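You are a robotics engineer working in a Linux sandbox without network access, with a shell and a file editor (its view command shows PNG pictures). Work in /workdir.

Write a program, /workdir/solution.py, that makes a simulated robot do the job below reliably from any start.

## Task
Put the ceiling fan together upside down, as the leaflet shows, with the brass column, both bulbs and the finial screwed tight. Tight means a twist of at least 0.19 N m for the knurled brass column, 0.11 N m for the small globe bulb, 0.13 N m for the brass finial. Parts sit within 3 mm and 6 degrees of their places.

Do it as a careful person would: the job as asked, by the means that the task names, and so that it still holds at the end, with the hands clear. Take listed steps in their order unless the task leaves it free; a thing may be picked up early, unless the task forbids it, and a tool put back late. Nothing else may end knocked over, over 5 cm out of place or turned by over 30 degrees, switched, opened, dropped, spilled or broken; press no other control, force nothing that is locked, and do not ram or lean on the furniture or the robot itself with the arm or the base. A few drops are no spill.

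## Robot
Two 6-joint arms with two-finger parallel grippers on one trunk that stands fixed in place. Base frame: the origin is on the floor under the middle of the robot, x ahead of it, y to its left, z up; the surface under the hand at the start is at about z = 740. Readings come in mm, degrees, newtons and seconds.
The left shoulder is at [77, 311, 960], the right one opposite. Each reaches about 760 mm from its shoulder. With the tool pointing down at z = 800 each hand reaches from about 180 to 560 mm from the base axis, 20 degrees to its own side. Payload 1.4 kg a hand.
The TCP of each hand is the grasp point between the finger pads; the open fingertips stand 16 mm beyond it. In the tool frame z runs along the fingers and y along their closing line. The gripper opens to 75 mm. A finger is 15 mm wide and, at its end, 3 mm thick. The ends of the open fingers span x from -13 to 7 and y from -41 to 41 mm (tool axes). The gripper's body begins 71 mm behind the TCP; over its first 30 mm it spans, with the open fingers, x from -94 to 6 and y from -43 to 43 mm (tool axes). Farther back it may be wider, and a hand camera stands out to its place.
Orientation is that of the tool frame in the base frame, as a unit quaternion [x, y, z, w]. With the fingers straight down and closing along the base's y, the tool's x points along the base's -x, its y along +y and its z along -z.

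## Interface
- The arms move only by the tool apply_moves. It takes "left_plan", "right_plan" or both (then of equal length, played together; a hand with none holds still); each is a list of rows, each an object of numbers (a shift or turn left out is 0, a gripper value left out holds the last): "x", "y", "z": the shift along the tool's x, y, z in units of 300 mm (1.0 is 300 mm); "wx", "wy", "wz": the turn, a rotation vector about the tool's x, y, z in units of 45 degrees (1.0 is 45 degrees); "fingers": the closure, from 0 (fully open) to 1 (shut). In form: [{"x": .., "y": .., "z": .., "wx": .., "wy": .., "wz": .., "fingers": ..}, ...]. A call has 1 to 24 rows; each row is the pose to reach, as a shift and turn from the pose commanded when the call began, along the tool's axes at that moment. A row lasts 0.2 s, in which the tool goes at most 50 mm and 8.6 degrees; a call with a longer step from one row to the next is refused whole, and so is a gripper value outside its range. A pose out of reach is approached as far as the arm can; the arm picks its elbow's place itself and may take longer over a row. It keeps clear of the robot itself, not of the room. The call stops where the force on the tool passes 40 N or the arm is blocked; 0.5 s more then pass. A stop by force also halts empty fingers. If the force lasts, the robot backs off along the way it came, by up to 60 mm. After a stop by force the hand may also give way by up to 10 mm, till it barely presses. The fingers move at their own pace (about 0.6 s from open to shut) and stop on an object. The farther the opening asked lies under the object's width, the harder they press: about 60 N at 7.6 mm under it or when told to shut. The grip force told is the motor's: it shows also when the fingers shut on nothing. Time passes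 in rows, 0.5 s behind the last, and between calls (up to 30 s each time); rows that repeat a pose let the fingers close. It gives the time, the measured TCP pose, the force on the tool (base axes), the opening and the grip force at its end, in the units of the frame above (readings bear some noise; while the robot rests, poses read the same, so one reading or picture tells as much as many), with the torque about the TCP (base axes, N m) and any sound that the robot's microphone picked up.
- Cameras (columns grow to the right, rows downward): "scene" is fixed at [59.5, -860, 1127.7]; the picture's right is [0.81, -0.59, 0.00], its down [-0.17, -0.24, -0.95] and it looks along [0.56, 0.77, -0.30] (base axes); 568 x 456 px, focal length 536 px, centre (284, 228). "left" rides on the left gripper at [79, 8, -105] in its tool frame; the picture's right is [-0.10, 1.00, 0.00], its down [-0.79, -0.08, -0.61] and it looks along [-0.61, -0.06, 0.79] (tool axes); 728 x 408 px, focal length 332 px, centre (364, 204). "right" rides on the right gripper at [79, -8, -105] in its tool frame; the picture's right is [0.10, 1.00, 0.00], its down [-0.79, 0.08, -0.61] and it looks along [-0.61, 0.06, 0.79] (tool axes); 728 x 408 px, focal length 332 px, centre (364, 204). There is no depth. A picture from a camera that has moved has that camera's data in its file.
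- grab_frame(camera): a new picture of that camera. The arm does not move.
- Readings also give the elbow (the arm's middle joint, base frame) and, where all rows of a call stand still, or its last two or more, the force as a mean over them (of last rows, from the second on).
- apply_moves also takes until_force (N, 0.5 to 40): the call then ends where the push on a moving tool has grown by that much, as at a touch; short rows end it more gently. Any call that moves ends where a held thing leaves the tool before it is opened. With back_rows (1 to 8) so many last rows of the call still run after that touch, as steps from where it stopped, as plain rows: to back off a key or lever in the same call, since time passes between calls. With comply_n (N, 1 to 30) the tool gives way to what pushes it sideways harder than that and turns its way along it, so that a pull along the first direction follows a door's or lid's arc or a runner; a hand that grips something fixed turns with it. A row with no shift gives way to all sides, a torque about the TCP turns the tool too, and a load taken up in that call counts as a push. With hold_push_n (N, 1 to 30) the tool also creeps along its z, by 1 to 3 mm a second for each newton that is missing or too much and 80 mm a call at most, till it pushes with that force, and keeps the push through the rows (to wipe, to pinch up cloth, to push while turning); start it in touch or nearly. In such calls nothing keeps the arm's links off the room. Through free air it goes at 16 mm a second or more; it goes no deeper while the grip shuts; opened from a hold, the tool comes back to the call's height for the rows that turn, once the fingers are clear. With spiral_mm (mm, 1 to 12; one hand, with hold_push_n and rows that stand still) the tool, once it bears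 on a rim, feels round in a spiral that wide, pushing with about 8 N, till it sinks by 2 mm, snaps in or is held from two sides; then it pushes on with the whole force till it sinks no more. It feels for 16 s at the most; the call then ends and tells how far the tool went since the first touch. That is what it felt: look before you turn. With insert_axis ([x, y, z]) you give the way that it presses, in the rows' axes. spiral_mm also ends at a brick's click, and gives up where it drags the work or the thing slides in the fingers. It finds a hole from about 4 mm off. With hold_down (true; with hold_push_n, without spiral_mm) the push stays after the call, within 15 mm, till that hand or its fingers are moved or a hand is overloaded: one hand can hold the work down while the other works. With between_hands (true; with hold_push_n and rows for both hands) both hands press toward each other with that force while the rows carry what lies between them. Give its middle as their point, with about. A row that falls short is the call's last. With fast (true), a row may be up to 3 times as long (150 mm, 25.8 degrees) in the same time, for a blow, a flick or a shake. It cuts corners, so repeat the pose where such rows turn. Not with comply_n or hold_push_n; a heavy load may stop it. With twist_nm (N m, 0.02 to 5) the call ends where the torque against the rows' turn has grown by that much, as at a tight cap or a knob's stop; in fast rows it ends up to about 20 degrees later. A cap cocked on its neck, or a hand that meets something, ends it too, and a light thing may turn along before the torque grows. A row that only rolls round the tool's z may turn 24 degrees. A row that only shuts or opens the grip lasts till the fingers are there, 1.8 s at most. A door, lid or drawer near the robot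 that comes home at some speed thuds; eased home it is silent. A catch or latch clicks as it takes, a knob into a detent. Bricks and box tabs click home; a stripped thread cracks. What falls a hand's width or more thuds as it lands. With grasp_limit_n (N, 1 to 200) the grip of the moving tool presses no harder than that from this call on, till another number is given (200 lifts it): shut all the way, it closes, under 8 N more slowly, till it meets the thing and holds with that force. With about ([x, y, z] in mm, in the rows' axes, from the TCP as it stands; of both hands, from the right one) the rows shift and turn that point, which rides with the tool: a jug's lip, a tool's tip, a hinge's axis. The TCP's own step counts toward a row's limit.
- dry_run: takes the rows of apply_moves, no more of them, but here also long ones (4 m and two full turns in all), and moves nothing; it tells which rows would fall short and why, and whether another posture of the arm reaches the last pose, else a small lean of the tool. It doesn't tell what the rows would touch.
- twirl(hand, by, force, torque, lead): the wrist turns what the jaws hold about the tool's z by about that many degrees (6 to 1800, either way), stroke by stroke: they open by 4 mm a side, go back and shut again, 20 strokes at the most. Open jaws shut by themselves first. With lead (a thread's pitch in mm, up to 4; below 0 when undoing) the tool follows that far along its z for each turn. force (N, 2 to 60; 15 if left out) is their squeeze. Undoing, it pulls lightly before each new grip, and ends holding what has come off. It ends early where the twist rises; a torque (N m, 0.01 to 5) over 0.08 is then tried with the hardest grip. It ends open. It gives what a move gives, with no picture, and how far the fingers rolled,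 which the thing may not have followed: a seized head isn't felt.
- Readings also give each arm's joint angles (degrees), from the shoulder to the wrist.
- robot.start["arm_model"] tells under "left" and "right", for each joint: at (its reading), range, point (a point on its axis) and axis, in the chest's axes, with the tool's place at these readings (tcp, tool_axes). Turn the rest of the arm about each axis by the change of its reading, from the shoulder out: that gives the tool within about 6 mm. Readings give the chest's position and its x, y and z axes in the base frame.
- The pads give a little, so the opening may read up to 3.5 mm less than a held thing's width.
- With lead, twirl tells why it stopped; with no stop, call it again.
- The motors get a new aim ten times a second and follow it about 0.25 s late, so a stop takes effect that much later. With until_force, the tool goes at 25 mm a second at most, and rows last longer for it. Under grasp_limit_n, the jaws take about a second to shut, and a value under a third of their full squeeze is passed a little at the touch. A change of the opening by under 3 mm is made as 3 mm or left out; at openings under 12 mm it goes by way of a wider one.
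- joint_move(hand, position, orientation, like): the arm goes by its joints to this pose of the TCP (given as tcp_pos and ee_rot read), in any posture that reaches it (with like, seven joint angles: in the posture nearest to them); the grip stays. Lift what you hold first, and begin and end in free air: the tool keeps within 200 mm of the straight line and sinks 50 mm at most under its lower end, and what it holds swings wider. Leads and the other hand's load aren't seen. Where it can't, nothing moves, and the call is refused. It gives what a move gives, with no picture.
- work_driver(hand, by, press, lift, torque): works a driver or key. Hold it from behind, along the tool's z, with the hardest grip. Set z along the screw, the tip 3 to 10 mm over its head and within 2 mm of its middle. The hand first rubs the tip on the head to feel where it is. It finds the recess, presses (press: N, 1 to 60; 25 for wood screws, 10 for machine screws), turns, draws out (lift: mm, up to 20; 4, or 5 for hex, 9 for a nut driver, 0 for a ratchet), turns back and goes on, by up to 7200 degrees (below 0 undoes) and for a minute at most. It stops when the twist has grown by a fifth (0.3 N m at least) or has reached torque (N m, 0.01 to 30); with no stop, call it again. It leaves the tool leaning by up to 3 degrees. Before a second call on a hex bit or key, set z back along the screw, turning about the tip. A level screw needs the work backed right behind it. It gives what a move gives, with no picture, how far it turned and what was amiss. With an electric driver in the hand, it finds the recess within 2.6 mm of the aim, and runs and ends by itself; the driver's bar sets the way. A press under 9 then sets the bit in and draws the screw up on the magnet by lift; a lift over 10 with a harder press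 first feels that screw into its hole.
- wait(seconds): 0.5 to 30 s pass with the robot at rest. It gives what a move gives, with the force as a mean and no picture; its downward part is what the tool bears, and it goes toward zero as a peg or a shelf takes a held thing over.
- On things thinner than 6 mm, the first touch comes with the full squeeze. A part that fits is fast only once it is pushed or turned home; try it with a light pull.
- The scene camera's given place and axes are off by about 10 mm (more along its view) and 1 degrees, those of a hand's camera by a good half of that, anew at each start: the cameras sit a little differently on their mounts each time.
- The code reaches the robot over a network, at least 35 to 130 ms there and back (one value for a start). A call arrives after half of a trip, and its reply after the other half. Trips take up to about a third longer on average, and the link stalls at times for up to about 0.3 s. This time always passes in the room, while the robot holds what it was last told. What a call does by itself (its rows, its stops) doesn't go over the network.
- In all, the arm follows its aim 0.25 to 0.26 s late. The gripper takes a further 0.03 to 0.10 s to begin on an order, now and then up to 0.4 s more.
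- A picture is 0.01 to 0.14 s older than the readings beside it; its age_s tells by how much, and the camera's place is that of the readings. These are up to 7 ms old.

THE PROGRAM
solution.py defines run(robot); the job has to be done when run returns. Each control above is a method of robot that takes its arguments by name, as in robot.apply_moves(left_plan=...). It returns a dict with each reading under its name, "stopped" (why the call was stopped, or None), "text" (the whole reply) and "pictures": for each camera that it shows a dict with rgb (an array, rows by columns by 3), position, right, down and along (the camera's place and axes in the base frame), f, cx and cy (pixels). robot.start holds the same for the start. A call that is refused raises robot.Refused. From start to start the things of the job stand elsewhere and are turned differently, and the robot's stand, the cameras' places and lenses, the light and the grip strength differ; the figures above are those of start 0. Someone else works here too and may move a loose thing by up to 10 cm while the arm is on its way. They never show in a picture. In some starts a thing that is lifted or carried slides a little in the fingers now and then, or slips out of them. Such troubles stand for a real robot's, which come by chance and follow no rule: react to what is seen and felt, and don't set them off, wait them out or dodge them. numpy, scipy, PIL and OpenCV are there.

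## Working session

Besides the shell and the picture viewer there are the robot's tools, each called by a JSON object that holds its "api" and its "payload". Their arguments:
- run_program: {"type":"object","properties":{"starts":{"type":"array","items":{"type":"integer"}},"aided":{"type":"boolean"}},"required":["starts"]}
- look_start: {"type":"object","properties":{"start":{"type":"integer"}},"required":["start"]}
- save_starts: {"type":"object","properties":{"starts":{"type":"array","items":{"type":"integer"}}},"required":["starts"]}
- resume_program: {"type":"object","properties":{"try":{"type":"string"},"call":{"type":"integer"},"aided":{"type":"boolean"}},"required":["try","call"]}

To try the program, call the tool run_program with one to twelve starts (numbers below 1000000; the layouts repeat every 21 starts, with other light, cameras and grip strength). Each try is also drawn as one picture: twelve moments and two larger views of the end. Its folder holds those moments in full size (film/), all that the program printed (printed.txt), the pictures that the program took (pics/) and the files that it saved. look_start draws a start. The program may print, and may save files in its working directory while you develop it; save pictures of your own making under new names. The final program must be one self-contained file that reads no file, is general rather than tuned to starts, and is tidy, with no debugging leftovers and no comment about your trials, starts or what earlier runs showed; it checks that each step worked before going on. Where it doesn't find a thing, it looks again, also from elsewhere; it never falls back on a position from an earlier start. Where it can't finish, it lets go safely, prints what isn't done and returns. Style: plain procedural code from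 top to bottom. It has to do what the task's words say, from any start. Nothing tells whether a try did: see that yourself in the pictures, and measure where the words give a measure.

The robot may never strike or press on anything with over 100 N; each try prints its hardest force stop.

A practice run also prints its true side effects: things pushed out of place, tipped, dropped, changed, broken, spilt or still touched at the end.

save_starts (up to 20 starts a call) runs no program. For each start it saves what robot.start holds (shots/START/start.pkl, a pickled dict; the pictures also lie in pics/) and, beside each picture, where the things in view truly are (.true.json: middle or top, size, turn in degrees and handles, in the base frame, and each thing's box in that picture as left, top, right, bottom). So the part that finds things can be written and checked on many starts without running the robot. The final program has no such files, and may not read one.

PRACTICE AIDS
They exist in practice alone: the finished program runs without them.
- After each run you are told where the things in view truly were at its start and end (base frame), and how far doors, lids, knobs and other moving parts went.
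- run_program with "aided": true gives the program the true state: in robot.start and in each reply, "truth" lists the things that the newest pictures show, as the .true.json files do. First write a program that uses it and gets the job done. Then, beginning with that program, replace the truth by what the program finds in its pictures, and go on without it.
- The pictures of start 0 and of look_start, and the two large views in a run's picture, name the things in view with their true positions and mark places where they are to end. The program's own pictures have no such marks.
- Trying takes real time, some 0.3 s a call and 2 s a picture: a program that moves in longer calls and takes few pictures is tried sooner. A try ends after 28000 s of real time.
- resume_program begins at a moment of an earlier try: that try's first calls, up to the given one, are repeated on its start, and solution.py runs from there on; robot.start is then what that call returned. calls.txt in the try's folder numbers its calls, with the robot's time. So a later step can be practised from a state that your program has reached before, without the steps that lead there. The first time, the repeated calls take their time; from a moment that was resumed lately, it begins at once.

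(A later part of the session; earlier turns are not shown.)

```bash
cd /workdir/runs; ls; tail -qn1 00[6-9]*/printed.txt; cat 006*/printed.txt
```

```text
002_start1
004_start0
005_start0
006_start1
006_start2
006_start3
006_start4
85.98772478103638 1798449050.6251535
83.42467737197876 1798449050.403654
84.14147448539734 1798449049.4322534
89.3775041103363 1798449050.6981692
jm t 1.4 dp [-10.2  -2.1 -19.2] dr [-1.   5.3 -1.3] dq [ 0.3  1.4 -0.8  4.8  0.8  1.5] F [2.8, 1.0, 1.1] [-0.05, 0.05, -0.01] fk [ 0.  -0.1 -0.4]
w  t 2.6 dp [ 0.8  1.  -5. ] dr [-0.3  1.2 -0.8] dq [ 0.3  1.1 -0.7  0.8  0.8  0.6] F [1.9, 1.9, 0.2] [-0.02, 0.01, -0.02] fk [-0.   0.  -0.7]
w  t 4.3 dp [ 0.7  0.9 -5.1] dr [-0.3  1.2 -0.8] dq [ 0.2  1.  -0.7  0.8  0.8  0.6] F [1.4, 0.2, 0.5] [-0.02, 0.05, -0.03] fk [ 0.3 -0.6  0.1]
[0, 0, 0] t 5.1 dp [ 0.6  0.9 -5.2] dr [-0.3  1.2 -0.8] dq [ 0.2  1.  -0.7  0.8  0.8  0.6] F [1.5, 1.3, 0.6] [-0.04, 0.02, -0.02] fk [ 0.4 -0.6  0.2]
[0, 0, 2] t 6.0 dp [ 0.6  0.8 -6.7] dr [-0.3  1.1 -0.6] dq [ 0.2  1.2 -0.5  0.3  0.8  0.6] F [1.1, 0.8, -0.6] [0.0, 0.01, -0.02] fk [ 0.4 -0.5 -0.3]
[0, 0, 2] t 6.8 dp [ 0.6  1.  -7.3] dr [-0.2  0.9 -0.6] dq [ 0.2  1.3 -0.2 -0.2  0.8  0.6] F [1.8, 0.8, 0.5] [0.02, 0.04, 0.02] fk [ 0.5 -0.7 -0.2]
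[0, 0, 2] t 7.7 dp [ 0.8  0.7 -8.2] dr [-0.2  0.8 -0.6] dq [ 0.2  1.3  0.1 -0.6  0.8  0.5] F [2.0, 0.9, 0.0] [-0.01, -0.02, -0.03] fk [ 0.1 -0.5 -0.1]
[0, 0, 2] t 8.5 dp [ 0.8  0.6 -9.8] dr [-0.2  0.8 -0.6] dq [ 0.2  1.4  0.4 -1.1  0.8  0.5] F [0.8, 2.6, -0.1] [-0.02, 0.0, -0.03] fk [ 0.1 -0.4  0.2]
[0, 0, 2] t 9.5 dp [ 0.5  0.5 -9.4] dr [-0.1  0.5 -0.6] dq [ 0.2  1.3  0.7 -1.5  0.8  0.5] F [1.2, 0.8, -1.6] [0.0, 0.0, -0.04] fk [ 0.2 -0.4 -0.3]
[0, 0, 2] t 10.3 dp [ -0.3   0.1 -11.7] dr [-0.1  0.7 -0.6] dq [ 0.2  1.3  1.  -1.5  0.8  0.5] F [0.9, -0.1, -0.8] [0.02, -0.02, -0.03] fk [-0.  -0.4  0.2]
[0, 0, -2] t 11.2 dp [-0.4  0.1 -9.7] dr [-0.1  0.7 -0.6] dq [ 0.2  1.1  0.7 -1.1  0.8  0.5] F [0.0, 0.6, -1.0] [0.0, -0.04, -0.02] fk [ 0.1 -0.4  0.2]
[0, 0, -2] t 12.1 dp [-0.3  0.  -7.7] dr [-0.1  0.7 -0.6] dq [ 0.2  0.9  0.4 -0.6  0.8  0.5] F [0.8, 0.5, 0.0] [0.02, 0.0, -0.02] fk [-0.  -0.3  0.2]
[0, 0, -2] t 12.9 dp [-0.3  0.1 -5.7] dr [-0.1  0.7 -0.6] dq [ 0.2  0.7  0.1 -0.1  0.8  0.5] F [0.7, 0.7, -0.6] [0.01, 0.04, -0.05] fk [-0.  -0.4  0.2]
[0, 0, -2] t 13.8 dp [-0.3  0.  -3.8] dr [-0.1  0.7 -0.6] dq [ 0.2  0.5 -0.2  0.4  0.8  0.5] F [0.7, -0.1, 1.2] [0.0, 0.01, 0.0] fk [-0.  -0.3  0.3]
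[0, 0, -2] t 14.7 dp [-0.3  0.  -1.9] dr [-0.1  0.7 -0.6] dq [ 0.2  0.4 -0.5  0.8  0.8  0.5] F [0.8, 0.6, 0.4] [-0.01, 0.0, 0.0] fk [ 0.2 -0.2  0. ]
[0, 0, -2] t 15.5 dp [0.9 0.6 1.2] dr [ 0.   0.4 -0.5] dq [ 0.2  0.1 -0.7  0.9  0.8  0.5] F [0.1, 0.8, 0.2] [0.0, 0.04, -0.03] fk [ 0.1 -0.4  0.2]
[0, 2, 0] t 16.3 dp [ 0.7 -0.6  1.7] dr [ 0.   0.3 -0.6] dq [-0.  -0.  -0.5  0.8  0.5  0.4] F [0.6, -0.4, 0.1] [0.02, 0.03, -0.02] fk [-0.2 -0.5 -0.7]
[0, 2, 0] t 17.2 dp [ 0.4 -1.3  1.6] dr [ 0.   0.2 -0.5] dq [-0.1 -0.2 -0.3  0.8  0.3  0.2] F [0.3, -0.4, 0.4] [-0.01, 0.01, 0.01] fk [-0.3 -0.6 -0.6]
[0, 2, 0] t 18.0 dp [ 0.3 -3.   1.6] dr [ 0.   0.2 -0.5] dq [-0.5 -0.3 -0.2  0.8  0.   0.1] F [1.0, 0.1, 0.2] [-0.03, 0.05, 0.03] fk [-0.2 -0.9 -0.6]
[0, 2, 0] t 18.9 dp [-0.8 -3.   1.6] dr [-0.   0.2 -0.2] dq [-0.4 -0.4 -0.   0.8 -0.2 -0. ] F [0.0, -1.1, 1.3] [-0.04, 0.07, 0.01] fk [-0.1 -0.2 -0.6]
[0, 2, 0] t 19.7 dp [-1.9 -1.9  1.3] dr [-0.   0.1  0.2] dq [-0.3 -0.6  0.1  0.8 -0.5 -0.2] F [-0.6, 0.1, 1.0] [-0.03, 0.05, 0.03] fk [-0.1 -0.4 -0.3]
[0, -2, 0] t 20.6 dp [-1.7 -0.4  1.4] dr [-0.1  0.2  0.1] dq [-0.1 -0.4 -0.   0.7 -0.2 -0. ] F [-0.1, 0.2, 1.2] [0.02, 0.02, 0.0] fk [ 0.2 -0.5 -0.1]
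[0, -2, 0] t 21.4 dp [-1.2  0.5  1.6] dr [ 0.   0.2 -0. ] dq [ 0.1 -0.3 -0.2  0.7  0.   0.1] F [0.0, -0.1, -0.4] [-0.03, 0.03, -0.01] fk [-0.1  0.1 -0.3]
[0, -2, 0] t 22.4 dp [-1.1  2.   1.2] dr [ 0.   0.2 -0. ] dq [ 0.4 -0.2 -0.3  0.7  0.3  0.2] F [1.1, 0.0, 0.9] [-0.03, 0.0, -0.01] fk [ 0.1 -0.2  0.1]
[0, -2, 0] t 23.2 dp [-1.1  3.7  1.2] dr [ 0.   0.2 -0. ] dq [ 0.6 -0.  -0.5  0.7  0.5  0.4] F [0.9, 1.6, -0.4] [-0.02, 0.01, 0.0] fk [ 0.3 -0.3  0.1]
[0, -2, 0] t 24.1 dp [0.  2.4 1.2] dr [ 0.1  0.2 -0.4] dq [ 0.5  0.1 -0.6  0.7  0.8  0.5] F [0.7, -0.1, 1.1] [-0.01, 0.04, -0.05] fk [0.3 0.  0.1]
[2, 0, 0] t 24.9 dp [-1.9  2.1  1.1] dr [-0.   0.4 -0.4] dq [ 0.5 -0.3 -0.1  0.7  0.9  0.6] F [0.2, 1.1, 0.4] [0.01, 0.01, -0.04] fk [-0.  -0.6 -0.5]
[2, 0, 0] t 25.8 dp [-3.6  1.1  0.7] dr [-0.   0.4 -0.4] dq [ 0.6 -0.7  0.2  0.7  0.9  0.6] F [-0.6, 0.7, 1.7] [-0.03, 0.05, -0.05] fk [0.3 0.1 0.6]
[2, 0, 0] t 26.7 dp [-5.5  0.9  0.6] dr [-0.   0.4 -0.4] dq [ 0.6 -1.1  0.6  0.6  1.   0.6] F [-1.1, -0.4, -0.9] [0.01, 0.07, -0.04] fk [ 0.5 -0.5  0.7]
[2, 0, 0] t 27.6 dp [-7.  -0.2 -2.8] dr [-0.2  0.8 -0.6] dq [ 0.6 -0.9  1.1  0.6  1.   0.7] F [-2.6, 0.4, 0.1] [-0.02, 0.03, -0.07] fk [ 0.   0.1 -0.3]
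[-2, 0, 0] t 28.4 dp [-4.9 -0.2 -2.7] dr [-0.2  0.6 -0.5] dq [ 0.5 -0.6  0.6  0.6  0.9  0.6] F [-1.5, -0.5, -0.5] [-0.01, 0.02, -0.03] fk [-0.   0.1  0.3]
[-2, 0, 0] t 29.2 dp [-2.9 -0.2 -2.5] dr [-0.1  0.7 -0.6] dq [ 0.4 -0.2  0.2  0.7  0.8  0.5] F [-0.5, 0.1, 0.5] [0.01, 0.03, 0.0] fk [-0.   0.1  0.1]
[-2, 0, 0] t 30.1 dp [-0.9 -0.2 -2.5] dr [-0.1  0.7 -0.6] dq [ 0.1  0.2 -0.2  0.7  0.7  0.5] F [-0.1, 1.1, 0.6] [-0.02, 0.08, -0.02] fk [ 0.2 -0.6  0.1]
[-2, 0, 0] t 31.0 dp [ 1.  -0.2 -2.4] dr [-0.1  0.7 -0.6] dq [ 0.1  0.6 -0.6  0.7  0.6  0.4] F [-0.1, 0.5, 0.5] [0.0, 0.03, -0.04] fk [ 0.1  0.1 -0. ]
[50, 0, 0] t 32.3 dp [-4.1  1.3  1.9] dr [ 0.3 -0.5 -0.7] dq [ 0.6 -1.1  1.4 -1.   1.2  0.7] F [-2.3, -1.8, 0.1] [0.02, -0.02, -0.01] fk [-0.2 -0.3 -0.1]
[0, 0, 0] t 33.2 dp [-4.   1.6  2. ] dr [ 0.2 -0.5 -0.6] dq [ 0.6 -1.   1.4 -1.   1.   0.6] F [-2.6, -0.2, -0.3] [0.01, -0.04, -0.06] fk [-0.5 -0.2 -1. ]
[0, 0, -50] t 34.4 dp [-1.2  1.6  5.5] dr [-0.1  0.5 -0.6] dq [ 0.4 -0.8 -0.7  2.   0.9  0.5] F [0.3, 0.9, 0.9] [-0.03, 0.03, -0.03] fk [-0.1 -0.7 -0.5]
[0, 0, 0] t 35.3 dp [1.9 2.6 9. ] dr [ 0.2 -0.6 -0.7] dq [ 0.4 -0.8 -0.7  0.8  0.9  0.5] F [-0.4, 0.4, 0.4] [-0.04, -0.02, 0.0] fk [-0.  -0.8 -0.1]
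[0, 50, 0] t 36.5 dp [-4.3 -1.8  1.1] dr [ 0.  -0.2  1.3] dq [-0.4 -1.   1.6 -0.7 -1.3 -0.8] F [-1.8, -1.4, 0.8] [-0.03, 0.0, 0.02] fk [-0.5 -0.4 -0.9]
[0, 0, 0] t 37.4 dp [-4.  -3.   0.8] dr [-0.1 -0.3  0.5] dq [-0.4 -1.   1.5 -0.7 -0.7 -0.6] F [-1.9, -1.8, 0.6] [-0.05, 0.05, 0.02] fk [ 0.3 -0.4  0.1]
[0, 0, 50] t 38.7 dp [  0.7  -1.2 -12.1] dr [-0.2  0.1  0.5] dq [-0.4  1.2  1.4 -2.5 -0.7 -0.6] F [-0.6, -0.5, -1.5] [0.04, 0.01, 0.05] fk [ 0.2 -0.2  0.1]
[0, 0, 0] t 39.5 dp [ -2.1  -2.4 -15.5] dr [-0.6  1.1  0.5] dq [-0.4  1.2  1.4 -1.4 -0.7 -0.5] F [-0.2, -0.4, -2.0] [0.03, -0.04, 0.03] fk [ 0.1 -0.2 -0. ]
85.98772478103638 1798449050.6251535
jm t 1.4 dp [-10.2  -1.2 -18.8] dr [-0.8  5.5 -1.3] dq [ 0.5  1.4 -1.2  5.2  1.   1.8] F [2.6, 0.4, -0.2] [-0.06, 0.08, -0.05] fk [0.4 0.1 0.6]
w  t 2.5 dp [ 1.2  1.9 -4.8] dr [-0.2  1.3 -0.9] dq [ 0.5  1.1 -1.1  1.3  1.   0.7] F [1.8, -0.1, 0.4] [-0.04, 0.04, -0.03] fk [-0.2 -0.   0.1]
w  t 4.1 dp [ 1.1  1.8 -4.9] dr [-0.2  1.3 -0.9] dq [ 0.5  1.1 -1.1  1.3  1.   0.7] F [1.2, 0.8, 0.7] [0.03, 0.04, -0.02] fk [-0.1  0.1  0.2]
[0, 0, 0] t 4.9 dp [ 1.   1.7 -5. ] dr [-0.2  1.3 -0.9] dq [ 0.5  1.1 -1.   1.3  1.   0.7] F [1.9, 0.9, 0.1] [0.01, 0.05, -0.01] fk [-0.5  0.  -0.4]
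[0, 0, 2] t 5.7 dp [ 1.   1.6 -6.7] dr [-0.3  1.3 -0.8] dq [ 0.5  1.3 -0.7  0.8  0.9  0.7] F [0.6, 1.7, -0.5] [-0.03, 0.0, -0.02] fk [-0.6  0.4  0. ]
[0, 0, 2] t 6.5 dp [ 0.6  1.5 -6.8] dr [-0.2  1.  -0.7] dq [ 0.5  1.3 -0.4  0.3  0.9  0.7] F [1.7, -0.2, -0.1] [0.01, 0.0, -0.01] fk [-0.1  0.5 -0.4]
[0, 0, 2] t 7.3 dp [ 0.7  1.4 -8.6] dr [-0.2  1.  -0.8] dq [ 0.4  1.4 -0.2 -0.2  0.9  0.6] F [0.9, 1.0, -0.7] [0.02, 0.03, -0.01] fk [ 0.1 -0.2  0.2]
[0, 0, 2] t 8.2 dp [ 0.8  1.3 -7.4] dr [-0.1  0.7 -0.7] dq [ 0.4  1.2  0.1 -0.7  0.9  0.6] F [0.9, -0.2, -0.7] [-0.01, -0.02, -0.01] fk [ 0.1 -0.1 -0. ]
[0, 0, 2] t 9.0 dp [-0.1  1.  -8.3] dr [-0.1  0.7 -0.7] dq [ 0.4  1.1  0.4 -0.8  0.9  0.6] F [0.3, 0.5, -0.3] [0.05, -0.04, -0.05] fk [-0.1 -0.1 -0.2]
[0, 0, 2] t 9.8 dp [ -1.2   0.3 -11.6] dr [-0.3  1.1 -0.8] dq [ 0.4  1.3  0.7 -0.8  0.9  0.6] F [0.8, 0.2, -1.1] [0.01, -0.01, -0.05] fk [-0.3  0.1 -0.5]
[0, 0, -2] t 10.6 dp [-1.5  0.2 -9.9] dr [-0.3  1.2 -0.8] dq [ 0.4  1.1  0.3 -0.2  0.9  0.6] F [0.3, 0.6, 0.1] [0.05, -0.01, -0.03] fk [0.2 0.3 0.2]
[0, 0, -2] t 11.4 dp [-1.4  0.2 -7.8] dr [-0.3  1.2 -0.8] dq [0.4 0.9 0.  0.3 0.9 0.6] F [-0.7, 0.7, -0.2] [-0.02, 0.0, -0.01] fk [0.1 0.3 0.1]
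[0, 0, -2] t 12.2 dp [-1.4  0.1 -5.9] dr [-0.3  1.2 -0.8] dq [ 0.4  0.7 -0.3  0.8  0.9  0.6] F [0.6, 0.9, -0.7] [-0.01, 0.02, -0.03] fk [0.1 0.4 0.2]
[0, 0, -2] t 13.0 dp [-1.4  0.2 -3.9] dr [-0.3  1.2 -0.8] dq [ 0.4  0.5 -0.4  1.3  0.9  0.6] F [0.8, 0.2, 0.0] [-0.03, 0.04, -0.04] fk [-0.3  0.1 -0.5]
[0, 0, -2] t 13.8 dp [-0.4  0.7 -0.9] dr [-0.2  0.9 -0.8] dq [ 0.4  0.3 -0.7  1.4  0.9  0.6] F [1.0, 0.5, 1.3] [-0.02, 0.02, -0.04] fk [-0.3 -0.  -0.2]
[0, 0, -2] t 14.6 dp [0.5 1.  2.3] dr [-0.   0.4 -0.7] dq [ 0.4  0.  -1.   1.5  0.9  0.6] F [0.3, 0.0, 0.9] [-0.02, 0.04, -0.02] fk [-0.1  0.1 -0.2]
[0, 2, 0] t 15.4 dp [0.2 0.5 2.5] dr [ 0.   0.4 -0.5] dq [ 0.3 -0.1 -0.9  1.3  0.6  0.5] F [-0.3, 0.2, -0.1] [0.01, 0.02, 0.0] fk [-0.1  0.1 -0. ]
[0, 2, 0] t 16.2 dp [ 0.  -0.9  2.4] dr [ 0.   0.4 -0.5] dq [ 0.  -0.2 -0.7  1.3  0.4  0.3] F [0.1, 0.6, 0.9] [0.01, 0.06, 0.0] fk [-0.1 -0.   0.1]
[0, 2, 0] t 17.1 dp [-0.7 -1.1  2.3] dr [-0.   0.4 -0.3] dq [-0.  -0.4 -0.5  1.3  0.2  0.2] F [-0.1, -0.9, 0.7] [-0.01, 0.0, 0.01] fk [-0.2  0.5  0.2]
[0, 2, 0] t 17.9 dp [-0.9 -2.6  2.2] dr [-0.1  0.5 -0.2] dq [-0.2 -0.5 -0.4  1.3 -0.1  0.1] F [0.1, 0.0, 0.2] [0.01, 0.01, 0.01] fk [-0.3  0.7  0.3]
[0, 2, 0] t 18.7 dp [-1.4 -2.4  2.8] dr [-0.   0.3 -0. ] dq [-0.4 -0.7 -0.2  1.1 -0.3 -0.1] F [-0.7, -0.8, 1.0] [-0.02, 0.0, 0.04] fk [ 0.3 -0.1  0.3]
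[0, -2, 0] t 19.5 dp [-1.6  0.1  2.7] dr [0.  0.3 0.1] dq [ 0.1 -0.5 -0.4  1.1 -0.   0.1] F [-0.3, 0.5, 0.0] [0.01, 0.02, 0.0] fk [0.2 0.1 0.4]
[0, -2, 0] t 20.3 dp [-1.   0.3  2.5] dr [ 0.   0.3 -0.1] dq [ 0.1 -0.4 -0.5  1.1  0.2  0.2] F [-0.1, -0.1, -0.3] [0.01, 0.02, 0.05] fk [ 0.3 -0.   0.6]
[0, -2, 0] t 21.1 dp [-0.9  2.   2.4] dr [ 0.   0.3 -0.1] dq [ 0.4 -0.2 -0.7  1.1  0.4  0.3] F [-0.4, 1.3, -0.6] [0.01, 0.05, -0.01] fk [0.3 0.2 0.7]
[0, -2, 0] t 21.9 dp [-0.9  3.8  2.4] dr [ 0.   0.3 -0.1] dq [ 0.8 -0.1 -0.8  1.1  0.6  0.5] F [0.3, 0.8, -0.2] [0.01, 0.09, 0.01] fk [0.2 0.7 0.7]
[0, -2, 0] t 22.7 dp [0.  3.4 2.6] dr [-0.   0.4 -0.4] dq [ 0.7  0.  -0.9  1.2  0.9  0.6] F [0.1, 0.9, 0.6] [0.0, 0.02, -0.02] fk [-0.1 -0.  -0.2]
[2, 0, 0] t 23.6 dp [-1.5  2.4  2.5] dr [ 0.   0.3 -0.6] dq [ 0.7 -0.4 -0.5  1.1  1.   0.7] F [-0.1, 1.8, 1.0] [0.0, 0.05, -0.03] fk [-0.3  0.3 -0.1]
[2, 0, 0] t 24.4 dp [-3.4  2.1  2.4] dr [-0.1  0.3 -0.6] dq [ 0.7 -0.7 -0.1  1.1  1.1  0.8] F [-0.7, 0.3, 0.8] [-0.04, 0.05, -0.02] fk [ 0.3 -0.  -0. ]
[2, 0, 0] t 25.2 dp [-4.7  0.9  1.9] dr [-0.   0.4 -0.7] dq [ 0.6 -0.9  0.3  1.1  1.1  0.8] F [-0.7, 0.3, -0.5] [-0.01, 0.01, 0.02] fk [-0.  -0.  -0.3]
[2, 0, 0] t 26.0 dp [-6.6 -0.4 -1.3] dr [-0.1  0.8 -0.7] dq [ 0.6 -0.9  0.7  1.   1.1  0.8] F [-1.5, -0.1, 0.5] [0.02, 0.04, -0.01] fk [ 0.3 -0.  -0.1]
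[-2, 0, 0] t 26.8 dp [-4.5 -0.3 -1.3] dr [-0.1  0.8 -0.7] dq [ 0.4 -0.5  0.3  1.1  0.9  0.6] F [-1.0, -0.1, 0.4] [-0.02, -0.01, -0.01] fk [ 0.1  0.1 -0.1]
[-2, 0, 0] t 27.6 dp [-2.6 -0.3 -1.2] dr [-0.1  0.8 -0.7] dq [ 0.3 -0.2 -0.1  1.1  0.8  0.6] F [0.3, -0.1, 0.5] [-0.02, 0.04, -0.02] fk [ 0.2  0.1 -0.2]
[-2, 0, 0] t 28.4 dp [-0.7 -0.3 -1.2] dr [-0.1  0.8 -0.7] dq [ 0.2  0.2 -0.6  1.1  0.7  0.5] F [1.2, 0.9, 0.1] [0.02, 0.02, 0.01] fk [0.3 0.1 0.6]
[-2, 0, 0] t 29.2 dp [ 1.2 -0.3 -1.3] dr [-0.1  0.8 -0.7] dq [ 0.1  0.5 -0.9  1.2  0.6  0.4] F [2.3, 0.7, 0.8] [-0.01, 0.05, -0.03] fk [-0.  -0.1 -0. ]
[50, 0, 0] t 30.4 dp [-3.6  0.1  0.3] dr [ 0.1  0.  -0.9] dq [ 0.5 -0.7  0.9 -0.2  1.2  0.8] F [-2.1, 0.4, -0.3] [0.0, 0.04, -0.05] fk [ 0.   0.2 -0.2]
[0, 0, 0] t 31.2 dp [-3.7  0.8 -0.2] dr [ 0.2  0.1 -0.6] dq [ 0.5 -0.6  0.8 -0.2  0.8  0.7] F [-2.0, -0.3, -1.2] [0.01, -0.01, -0.04] fk [0.2 0.6 0.2]
[0, 0, -50] t 32.5 dp [-2.   1.5  6.1] dr [-0.1  0.8 -0.5] dq [ 0.5 -1.  -1.   2.8  0.8  0.7] F [0.1, 0.8, -0.1] [0.02, 0.02, -0.05] fk [0.  0.4 0.2]
[0, 0, 0] t 33.3 dp [ 1.1  2.6 10. ] dr [ 0.4 -0.4 -0.7] dq [ 0.5 -1.  -1.   1.5  0.8  0.7] F [-0.8, 0.2, 1.2] [0.02, 0.01, -0.06] fk [0.4 0.4 0.6]
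[0, 50, 0] t 34.5 dp [-4.9 -2.7  0.7] dr [-0.1  0.3  1.4] dq [-0.5 -1.1  1.1  0.1 -1.6 -0.9] F [-3.1, -1.5, -0.2] [-0.07, 0.01, 0.05] fk [0.5 0.2 0.7]
[0, 0, 0] t 35.3 dp [-4.4 -3.8  0.6] dr [-0.3  0.2  0.7] dq [-0.5 -1.   1.1  0.1 -1.  -0.7] F [-1.5, -1.2, 0.6] [-0.02, 0.0, 0.02] fk [ 0.5 -0.3 -0.1]
[0, 0, 50] t 36.5 dp [  0.9  -2.1 -12.8] dr [-0.1  0.1  0.7] dq [-0.5  1.2  1.4 -2.5 -1.  -0.7] F [0.2, -0.2, -0.1] [-0.05, 0.0, 0.04] fk [-0.1  0.1  0.3]
[0, 0, 0] t 37.3 dp [ -2.2  -3.3 -15.9] dr [-0.6  1.2  0.8] dq [-0.5  1.2  1.4 -1.3 -1.  -0.7] F [-0.1, -0.8, -1.6] [-0.03, -0.06, 0.02] fk [-0.1 -0.  -0.5]
83.42467737197876 1798449050.403654
jm t 1.5 dp [ -6.2  -3.4 -13. ] dr [-3.   3.4  1.2] dq [-0.   1.  -1.   4.2 -0.1 -2.1] F [1.9, 0.7, 0.4] [-0.05, 0.03, -0.01] fk [-0.2 -0.6 -0.4]
w  t 2.5 dp [ 1.2  0.5 -4.4] dr [-1.   1.   0.6] dq [ 0.1  1.  -1.   1.2 -0.1 -0.8] F [2.1, 0.7, 0.4] [-0.08, 0.03, 0.01] fk [-0.   0.1  0.3]
w  t 4.1 dp [ 1.   0.4 -4.5] dr [-1.   1.   0.6] dq [ 0.1  1.  -0.9  1.2 -0.1 -0.8] F [1.8, 0.6, 0.1] [-0.03, 0.05, 0.0] fk [-0.3 -0.  -0.3]
[0, 0, 0] t 4.9 dp [ 1.   0.4 -4.6] dr [-1.   1.   0.6] dq [ 0.1  1.  -0.9  1.2 -0.1 -0.8] F [1.5, 0.5, 0.8] [-0.03, 0.05, 0.0] fk [-0.3 -0.  -0.2]
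[0, 0, 2] t 5.7 dp [ 1.   0.2 -6.5] dr [-1.   1.   0.6] dq [-0.   1.2 -0.6  0.7 -0.1 -0.8] F [1.1, 1.0, 0.0] [-0.04, 0.05, 0.03] fk [-0.  -0.5 -0.3]
[0, 0, 2] t 6.5 dp [ 0.9  0.4 -8.4] dr [-1.   1.   0.6] dq [ 0.1  1.3 -0.4  0.3 -0.1 -0.8] F [1.8, 0.7, 0.2] [0.01, 0.02, -0.02] fk [-0.4 -0.1  0. ]
[0, 0, 2] t 7.3 dp [ 0.8  0.7 -8.6] dr [-0.9  0.9  0.6] dq [ 0.1  1.3 -0.1 -0.2 -0.1 -0.8] F [1.4, 1.4, 0.1] [-0.05, 0.0, 0.02] fk [-0.3 -0.4 -0.3]
[0, 0, 2] t 8.1 dp [  0.9   0.4 -10.6] dr [-0.9  0.8  0.4] dq [-0.   1.5  0.2 -0.7 -0.1 -0.8] F [1.7, 0.8, -0.5] [-0.03, 0.01, 0.03] fk [-0.1 -0.8 -0.3]
[0, 0, 2] t 8.9 dp [ 0.9  0.2 -8.2] dr [-0.7  0.3  0.4] dq [-0.   1.1  0.4 -1.1 -0.1 -0.8] F [1.8, 1.4, -1.2] [0.03, -0.02, 0.03] fk [ 0.4 -0.4  0.5]
[0, 0, 2] t 9.7 dp [  0.2   0.  -10.2] dr [-0.7  0.4  0.5] dq [-0.   1.2  0.7 -1.2 -0.1 -0.8] F [0.9, 0.9, -1.1] [0.0, -0.02, 0.01] fk [ 0.1 -0.6 -0. ]
[0, 0, -2] t 10.5 dp [ 0.   0.3 -8.2] dr [-0.8  0.5  0.6] dq [ 0.1  1.   0.4 -0.7 -0.1 -0.8] F [0.7, 0.8, -0.5] [0.02, -0.03, 0.01] fk [ 0.  -0.2 -0. ]
[0, 0, -2] t 11.3 dp [ 0.2 -0.1 -6.3] dr [-0.7  0.4  0.5] dq [-0.   0.8  0.1 -0.3 -0.1 -0.8] F [1.2, 0.6, -0.4] [-0.02, -0.01, -0.03] fk [ 0.1 -0.5  0.1]
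[0, 0, -2] t 12.1 dp [ 0.1  0.  -4.4] dr [-0.7  0.4  0.5] dq [-0.   0.6 -0.1  0.1 -0.1 -0.8] F [0.7, -0.4, -0.5] [0.0, 0.0, 0.0] fk [ 0.  -0.7 -0.2]
[0, 0, -2] t 12.9 dp [ 0.1  0.  -2.5] dr [-0.7  0.4  0.5] dq [-0.   0.4 -0.4  0.6 -0.1 -0.7] F [1.5, 0.1, 0.2] [0.0, 0.0, -0.02] fk [-0.  -0.6 -0.1]
[0, 0, -2] t 13.7 dp [ 0.1  0.  -0.7] dr [-0.7  0.4  0.5] dq [-0.   0.2 -0.6  1.1 -0.1 -0.7] F [0.4, 0.2, 0.2] [-0.03, 0.06, -0.01] fk [-0.  -0.6  0.1]
[0, 0, -2] t 14.4 dp [0.2 0.1 1.4] dr [-0.7  0.4  0.5] dq [-0.   0.1 -0.9  1.5 -0.1 -0.7] F [1.4, 0.4, 1.0] [-0.05, 0.03, -0.03] fk [ 0.1 -0.6 -0.5]
[0, 2, 0] t 15.2 dp [ 0.5 -0.8  2. ] dr [-0.6  0.3  0.6] dq [-0.2 -0.  -0.8  1.3 -0.4 -0.8] F [1.1, -0.1, -0.4] [0.0, 0.02, 0.02] fk [-0.2 -0.  -0.4]
[0, 2, 0] t 16.0 dp [ 0.3 -1.8  2.2] dr [-0.6  0.2  0.5] dq [-0.4 -0.2 -0.6  1.2 -0.6 -0.8] F [1.2, -0.4, 0.8] [-0.02, 0.05, 0.05] fk [ 0.1 -0.3 -0.3]
[0, 2, 0] t 16.8 dp [-0.1 -2.1  2.1] dr [-0.3  0.2  0.6] dq [-0.5 -0.3 -0.5  1.1 -0.8 -0.8] F [0.5, -0.7, 1.0] [-0.04, 0.03, 0.03] fk [ 0.2 -0.3  0.1]
[0, 2, 0] t 17.6 dp [-0.2 -3.4  2.3] dr [-0.2  0.2  0.6] dq [-0.8 -0.5 -0.3  1.  -1.  -0.8] F [0.8, 0.2, 0.8] [-0.05, 0.02, 0.03] fk [ 0.3 -0.4  0.2]
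[0, 2, 0] t 18.4 dp [-0.7 -2.9  2.2] dr [-0.3  0.2  0.7] dq [-0.7 -0.6 -0.1  1.  -1.1 -0.8] F [0.2, -1.0, 0.3] [-0.04, 0.03, 0.04] fk [-0.1 -0.4  0.3]
[0, -2, 0] t 19.2 dp [-0.7 -1.1  2.2] dr [-0.2  0.2  0.6] dq [-0.4 -0.5 -0.2  1.  -0.7 -0.6] F [1.1, 0.1, 0.1] [-0.01, 0.02, 0.04] fk [-0.5 -0.6 -0.4]
[0, -2, 0] t 20.0 dp [-0.3  0.   2.2] dr [-0.2  0.2  0.5] dq [-0.1 -0.3 -0.4  1.  -0.5 -0.5] F [1.2, 0.7, 0.4] [0.0, 0.04, 0.03] fk [-0.7 -0.2 -0.4]
[0, -2, 0] t 20.8 dp [-0.2  0.9  2. ] dr [-0.2  0.2  0.5] dq [-0.  -0.2 -0.5  1.  -0.3 -0.3] F [0.0, 0.4, 1.1] [-0.03, 0.07, 0.01] fk [-0.2 -0.5 -0.2]
[0, -2, 0] t 21.6 dp [-0.6  2.2  1.7] dr [-0.2  0.2  0.4] dq [ 0.3 -0.  -0.6  1.  -0.1 -0.1] F [0.5, 1.5, 1.1] [0.02, 0.01, 0.02] fk [-0.4  0.3 -0.6]
[0, -2, 0] t 22.6 dp [-0.1  3.2  1.4] dr [-0.2  0.3  0.3] dq [ 0.5  0.1 -0.7  1.   0.2  0. ] F [0.7, 0.4, 1.3] [-0.03, 0.0, -0.03] fk [-0.4 -0.2 -0.3]
[2, 0, 0] t 23.4 dp [-1.9  2.2  1.5] dr [-0.2  0.4  0.3] dq [ 0.5 -0.3 -0.3  0.9  0.3  0. ] F [0.3, 0.2, 0.9] [-0.01, 0.06, 0.01] fk [ 0.   0.1 -0.1]
[2, 0, 0] t 24.2 dp [-3.5  1.3  1.1] dr [-0.2  0.3  0. ] dq [ 0.4 -0.7  0.1  0.9  0.3  0.1] F [-0.9, -0.2, 0.1] [-0.01, 0.03, -0.04] fk [ 0.  -0.2  0.3]
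[2, 0, 0] t 25.0 dp [-5.  -0.3  1. ] dr [-0.3  0.3 -0.1] dq [ 0.3 -1.1  0.6  0.8  0.4  0.1] F [-1.8, 0.0, 0.8] [-0.01, 0.05, -0.03] fk [ 0.1 -0.1  0.4]
[2, 0, 0] t 25.8 dp [-7.  -0.5 -2.5] dr [-0.4  0.7 -0.2] dq [ 0.4 -1.   1.   0.8  0.5  0.2] F [-1.5, -0.6, -1.0] [-0.04, 0.02, -0.01] fk [-0.   0.1  0.2]
[-2, 0, 0] t 26.5 dp [-4.9 -0.5 -2.4] dr [-0.4  0.7 -0.2] dq [ 0.3 -0.6  0.6  0.8  0.4  0.1] F [-1.2, 0.3, -0.1] [-0.03, 0.01, -0.03] fk [-0.1  0.1  0.1]
[-2, 0, 0] t 27.3 dp [-2.9 -0.5 -2.1] dr [-0.4  0.7 -0.2] dq [ 0.2 -0.2  0.1  0.8  0.3  0.1] F [-0.4, -0.8, 0.3] [0.0, 0.03, 0.0] fk [-0.1  0.1 -0.2]
[-2, 0, 0] t 28.1 dp [-1.  -0.4 -2. ] dr [-0.4  0.7 -0.2] dq [ 0.1  0.2 -0.3  0.9  0.2  0. ] F [0.8, 0.4, 1.4] [-0.05, 0.01, -0.01] fk [-0.   0.  -0.3]
[-2, 0, 0] t 28.9 dp [ 1.   0.  -2.1] dr [-0.4  0.7 -0.2] dq [-0.   0.5 -0.7  0.9  0.1 -0.1] F [2.1, 0.3, 1.0] [-0.05, 0.03, -0.01] fk [-0.  -0.4  0.5]
[50, 0, 0] t 30.1 dp [-2.9  0.1  4.5] dr [ 0.6 -0.8 -0.7] dq [ 0.2 -1.2  1.4 -1.1  0.6  0.7] F [-2.6, -1.1, 0.1] [0.05, -0.04, -0.04] fk [-0.4 -0.4 -0.7]
[0, 0, 0] t 30.9 dp [-3.   0.6  4.5] dr [ 0.7 -0.9 -0.4] dq [ 0.2 -1.2  1.3 -1.1  0.4  0.6] F [-2.5, -1.0, -0.3] [0.03, -0.02, -0.05] fk [ 0.  -0.2 -0. ]
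[0, 0, -50] t 32.1 dp [-2.5  0.7  5.8] dr [ 0.1  0.8 -0.4] dq [ 0.2 -1.2 -0.6  2.6  0.3  0.6] F [0.9, 1.1, 0.3] [-0.01, -0.02, 0.01] fk [-0.4 -0.  -0.2]
[0, 0, 0] t 32.9 dp [0.7 1.5 9.5] dr [ 0.4 -0.2 -0.4] dq [ 0.1 -1.2 -0.6  1.4  0.3  0.6] F [0.5, 1.4, 0.2] [-0.03, 0.02, -0.02] fk [-0.1 -0.6 -0. ]
[0, 50, 0] t 34.1 dp [-6.2 -1.   2.8] dr [-0.  -0.1  1.5] dq [-0.2 -1.5  1.5 -0.1 -1.5 -0.9] F [-2.0, -1.0, 0.9] [0.02, 0.02, 0.01] fk [0.1 0.  0.4]
[0, 0, 0] t 34.9 dp [-5.4 -2.3  2.9] dr [-0.1 -0.2  0.8] dq [-0.2 -1.4  1.5 -0.1 -0.8 -0.7] F [-1.6, -1.8, 0.5] [-0.05, 0.01, 0.02] fk [-0.1 -0.5 -0.5]
[0, 0, 50] t 36.0 dp [  1.    0.  -13.4] dr [-0.3  0.3  0.7] dq [-0.2  1.5  1.1 -2.2 -0.8 -0.7] F [-0.1, -0.4, -0.2] [-0.02, -0.02, 0.05] fk [-0.3 -0.   0. ]
[0, 0, 0] t 36.8 dp [ -1.7  -1.2 -16.2] dr [-0.7  1.2  0.7] dq [-0.2  1.5  1.  -1.1 -0.8 -0.7] F [-0.2, 0.5, -1.6] [0.0, -0.05, 0.06] fk [0.  0.1 0. ]
84.14147448539734 1798449049.4322534
jm t 1.5 dp [ -6.3  -3.7 -13.7] dr [-2.8  3.4  1.1] dq [-0.   1.1 -1.1  4.3 -0.1 -1.9] F [1.8, 0.9, -0.3] [-0.04, 0.05, 0.01] fk [-0.2 -0.  -0.2]
w  t 2.7 dp [ 0.9  0.3 -5.6] dr [-1.   1.2  0.4] dq [-0.   1.1 -0.9  1.3 -0.1 -0.7] F [2.9, 0.4, -0.3] [-0.05, 0.04, 0.02] fk [-0.4 -0.6 -0.4]
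w  t 4.3 dp [ 0.7  0.3 -5.7] dr [-1.   1.2  0.4] dq [-0.   1.1 -0.9  1.3 -0.1 -0.7] F [1.8, 0.3, 0.1] [-0.03, 0.03, 0.04] fk [-0.2 -0.6 -0.3]
[0, 0, 0] t 5.2 dp [ 0.7  0.2 -5.8] dr [-1.   1.2  0.4] dq [-0.   1.1 -0.9  1.2 -0.1 -0.7] F [1.9, 0.3, 0.4] [-0.02, 0.06, 0.0] fk [ 0.1 -0.4  0.1]
[0, 0, 2] t 6.0 dp [ 0.6  0.3 -7.8] dr [-1.   1.2  0.4] dq [-0.   1.3 -0.6  0.8 -0.1 -0.7] F [1.5, 0.6, -0.4] [0.01, 0.03, 0.03] fk [-0.1 -0.6 -0.2]
[0, 0, 2] t 6.9 dp [ 0.6  0.3 -9.6] dr [-1.   1.2  0.4] dq [-0.   1.5 -0.3  0.3 -0.1 -0.7] F [1.2, 0.4, -0.5] [0.01, 0.0, 0.03] fk [-0.1 -0.6 -0.4]
[0, 0, 2] t 7.7 dp [  0.6   0.1 -10.2] dr [-0.8  0.9  0.4] dq [-0.   1.4 -0.  -0.2 -0.1 -0.7] F [1.3, 0.9, -1.3] [0.0, -0.02, 0.0] fk [-0.  -0.3  0.5]
[0, 0, 2] t 8.6 dp [  0.5   0.1 -10.9] dr [-0.8  0.9  0.4] dq [-0.   1.5  0.3 -0.7 -0.1 -0.7] F [0.9, -0.4, -0.7] [-0.03, -0.02, 0.0] fk [ 0.1 -0.3 -0.1]
[0, 0, 2] t 9.4 dp [  0.6   0.1 -11.4] dr [-0.7  0.7  0.4] dq [-0.   1.5  0.5 -1.1 -0.1 -0.7] F [0.8, 0.0, -0.7] [-0.02, -0.02, 0.02] fk [-0.2 -0.4 -0.4]
[0, 0, 2] t 10.3 dp [ -0.8  -0.3 -13. ] dr [-0.9  0.9  0.3] dq [-0.   1.4  0.7 -1.  -0.1 -0.6] F [0.2, 0.3, -1.2] [0.02, 0.0, 0.03] fk [ 0.1 -0.3  0.2]
[0, 0, -2] t 11.1 dp [ -0.9  -0.7 -11.2] dr [-0.9  1.1  0.3] dq [-0.   1.2  0.4 -0.4 -0.1 -0.7] F [0.6, -0.1, -1.8] [-0.03, -0.02, -0.02] fk [-0.1 -0.1  0.1]
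[0, 0, -2] t 11.9 dp [-1.  -0.5 -9.2] dr [-0.9  1.   0.4] dq [-0.   1.   0.2  0.  -0.1 -0.6] F [-0.2, 0.9, -1.2] [-0.01, -0.01, 0.02] fk [ 0.3 -0.1  0.4]
[0, 0, -2] t 12.8 dp [-1.  -0.3 -7.2] dr [-0.9  1.   0.4] dq [-0.   0.8 -0.1  0.5 -0.1 -0.6] F [1.4, 0.5, 0.0] [-0.05, 0.01, 0.01] fk [ 0.3 -0.3  0.4]
[0, 0, -2] t 13.7 dp [-0.9 -0.7 -5.2] dr [-0.9  0.9  0.3] dq [-0.   0.6 -0.3  1.  -0.1 -0.6] F [1.6, 0.5, 0.5] [-0.01, 0.02, 0.0] fk [-0.3 -0.1 -0.3]
[0, 0, -2] t 14.5 dp [-0.9 -0.4 -3.3] dr [-0.9  0.9  0.3] dq [-0.   0.4 -0.6  1.5 -0.1 -0.6] F [1.1, 0.2, -0.3] [-0.01, -0.01, 0.0] fk [-0.3 -0.4 -0.2]
[0, 0, -2] t 15.4 dp [0.3 0.  0. ] dr [-0.7  0.5  0.4] dq [-0.   0.2 -0.9  1.5 -0.1 -0.6] F [0.9, 0.3, 0.4] [-0.03, 0.02, 0.03] fk [-0.1 -0.3  0.1]
[0, 2, 0] t 16.2 dp [ 0.2 -0.8  0.3] dr [-0.6  0.4  0.5] dq [-0.1  0.1 -0.7  1.3 -0.4 -0.7] F [0.5, -0.2, 1.2] [-0.03, 0.05, 0.02] fk [-0.   0.2  0.4]
[0, 2, 0] t 17.0 dp [-0.5 -2.   0.4] dr [-0.4  0.5  0.4] dq [-0.4 -0.1 -0.6  1.3 -0.6 -0.7] F [0.6, 0.1, 0.9] [0.0, 0.0, 0.03] fk [ 0.4 -0.   0.3]
[0, 2, 0] t 17.9 dp [-0.2 -3.2  0.3] dr [-0.3  0.5  0.5] dq [-0.6 -0.2 -0.3  1.2 -0.8 -0.7] F [0.6, -1.0, 1.7] [-0.03, 0.03, 0.03] fk [-0.4 -0.   0. ]
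[0, 2, 0] t 18.7 dp [-0.8 -2.5  0.5] dr [-0.3  0.5  0.6] dq [-0.5 -0.4 -0.2  1.1 -0.9 -0.6] F [0.9, -1.0, 0.6] [0.02, 0.05, 0.04] fk [-0.4 -0.1  0.2]
[0, 2, 0] t 19.6 dp [-1.3 -4.   0.6] dr [-0.2  0.5  0.5] dq [-0.8 -0.5  0.   1.  -1.1 -0.8] F [-0.8, -0.9, 0.8] [-0.05, 0.03, 0.04] fk [-0.1 -0.2  0.1]
[0, -2, 0] t 20.4 dp [-1.3 -2.   0.6] dr [-0.2  0.5  0.5] dq [-0.3 -0.4 -0.2  1.1 -0.7 -0.5] F [0.8, -1.0, 0.4] [0.02, 0.03, 0.02] fk [-0.3  0.4  0.1]
[0, -2, 0] t 21.3 dp [-1.2 -0.4  0.7] dr [-0.2  0.5  0.5] dq [-0.1 -0.2 -0.3  1.1 -0.4 -0.4] F [0.8, 0.5, 1.2] [0.0, 0.06, 0.05] fk [-0.1  0.  -0. ]
[0, -2, 0] t 22.1 dp [-0.7  0.6  0.5] dr [-0.3  0.5  0.4] dq [ 0.  -0.1 -0.5  1.1 -0.3 -0.3] F [0.0, 0.8, 0.4] [-0.01, 0.02, 0.0] fk [-0.2 -0.2  0.2]
[0, -2, 0] t 23.0 dp [-0.6  1.9  0.6] dr [-0.3  0.4  0.4] dq [ 0.2  0.1 -0.6  1.1  0.  -0.1] F [1.4, 0.8, 0.9] [0.01, 0.01, 0.03] fk [ 0.  -0.3  0.1]
[0, -2, 0] t 23.8 dp [-0.5  3.4  0.5] dr [-0.3  0.4  0.2] dq [ 0.5  0.2 -0.8  1.1  0.2  0. ] F [1.1, -0.1, 0.0] [-0.04, 0.05, -0.01] fk [ 0.1 -0.2  0.2]
[2, 0, 0] t 24.7 dp [-2.5  2.9  0.5] dr [-0.3  0.4  0.2] dq [ 0.6 -0.2 -0.4  1.1  0.3  0.1] F [1.2, 1.1, 0.5] [-0.03, 0.01, -0.01] fk [0.1 0.3 0.2]
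[2, 0, 0] t 25.5 dp [-3.8  1.4  0.3] dr [-0.3  0.4 -0. ] dq [ 0.5 -0.6  0.1  1.   0.4  0.2] F [-1.0, 0.3, -0.6] [0.0, -0.01, -0.04] fk [-0.1  0.3  0.4]
[2, 0, 0] t 26.4 dp [-5.6  1.1  0.2] dr [-0.3  0.4 -0. ] dq [ 0.5 -0.9  0.5  1.   0.5  0.2] F [-0.8, -0.3, 0.3] [-0.04, 0.0, -0.03] fk [-0.  -0.1 -0.3]
[2, 0, 0] t 27.2 dp [-7.2  0.6 -1.1] dr [-0.3  0.7 -0. ] dq [ 0.5 -1.1  0.9  1.   0.6  0.3] F [-2.0, -0.4, -0.4] [-0.02, 0.05, -0.03] fk [-0.2 -0.4 -0.5]
[-2, 0, 0] t 28.1 dp [-5.3  0.6 -2.2] dr [-0.3  0.7 -0. ] dq [ 0.4 -0.6  0.5  1.   0.5  0.2] F [-1.2, -0.1, 0.5] [0.0, 0.0, -0.02] fk [-0.1 -0.4 -0.1]
[-2, 0, 0] t 29.0 dp [-3.3  0.5 -2. ] dr [-0.3  0.7 -0. ] dq [ 0.3 -0.2  0.1  1.   0.4  0.2] F [-0.2, 1.0, -0.3] [0.01, 0.02, -0.02] fk [-0.1 -0.3 -0.3]
[-2, 0, 0] t 29.8 dp [-1.3  0.6 -1.9] dr [-0.3  0.7 -0. ] dq [ 0.2  0.1 -0.4  1.1  0.3  0.1] F [0.9, 0.7, 0.2] [-0.04, -0.01, 0.04] fk [-0.1 -0.4  0.3]
[-2, 0, 0] t 30.7 dp [ 0.6  0.5 -1.9] dr [-0.3  0.7 -0. ] dq [ 0.1  0.5 -0.8  1.1  0.2  0. ] F [1.8, 0.7, 0.9] [0.03, 0.03, -0.03] fk [-0.  -0.3  0.3]
[50, 0, 0] t 31.9 dp [-2.5  3.5  3.5] dr [ 0.4 -0.7 -0.4] dq [ 0.8 -0.8  0.8 -0.7  0.9  0.7] F [-1.9, 0.2, 0.0] [0.02, -0.01, -0.03] fk [-0.4  0.1 -0.1]
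[0, 0, 0] t 32.8 dp [-2.4  3.7  3.4] dr [ 0.4 -0.6 -0.4] dq [ 0.7 -0.7  0.7 -0.7  0.8  0.7] F [-2.8, 0.0, 0.3] [0.01, -0.01, -0.03] fk [ 0.1 -0.5 -0.1]
[0, 0, -50] t 34.0 dp [-0.8  3.1  5.3] dr [-0.1  0.9 -0.4] dq [ 0.6 -0.7 -1.3  2.7  0.6  0.6] F [0.2, 1.0, 0.6] [-0.02, 0.03, -0.06] fk [-0.2  0.2  0.2]
[0, 0, 0] t 34.9 dp [2.5 4.  9. ] dr [ 0.3 -0.3 -0.3] dq [ 0.6 -0.7 -1.3  1.5  0.6  0.6] F [-0.8, 0.0, 1.2] [0.01, 0.03, -0.01] fk [-0.3  0.3  0.4]
[0, 50, 0] t 36.1 dp [-2.3 -0.3  5.6] dr [ 0.2 -0.4  1.4] dq [-0.3 -1.3  0.6  0.1 -1.5 -0.8] F [-1.6, -1.8, 0.7] [-0.03, -0.01, 0.02] fk [-0.1  0.3  0.5]
[0, 0, 0] t 37.0 dp [-1.7 -1.5  5.2] dr [ 0.1 -0.4  0.8] dq [-0.3 -1.2  0.6  0.1 -1.  -0.6] F [-1.7, -1.3, 1.0] [0.02, -0.03, 0.04] fk [-0.3  0.2  0.1]
[0, 0, 50] t 38.2 dp [  0.7  -0.6 -10.7] dr [-0.2  0.1  0.6] dq [-0.3  1.2  1.  -2.1 -0.9 -0.6] F [0.6, -0.4, -0.3] [0.01, -0.01, 0.03] fk [ 0.1  0.2 -0.1]
[0, 0, 0] t 39.0 dp [ -1.6  -1.8 -13.3] dr [-0.4  1.   0.7] dq [-0.3  1.1  0.9 -1.  -0.9 -0.6] F [-1.1, -0.4, -1.5] [0.01, -0.02, 0.03] fk [0.1 0.4 0.5]
89.3775041103363 1798449050.6981692
```

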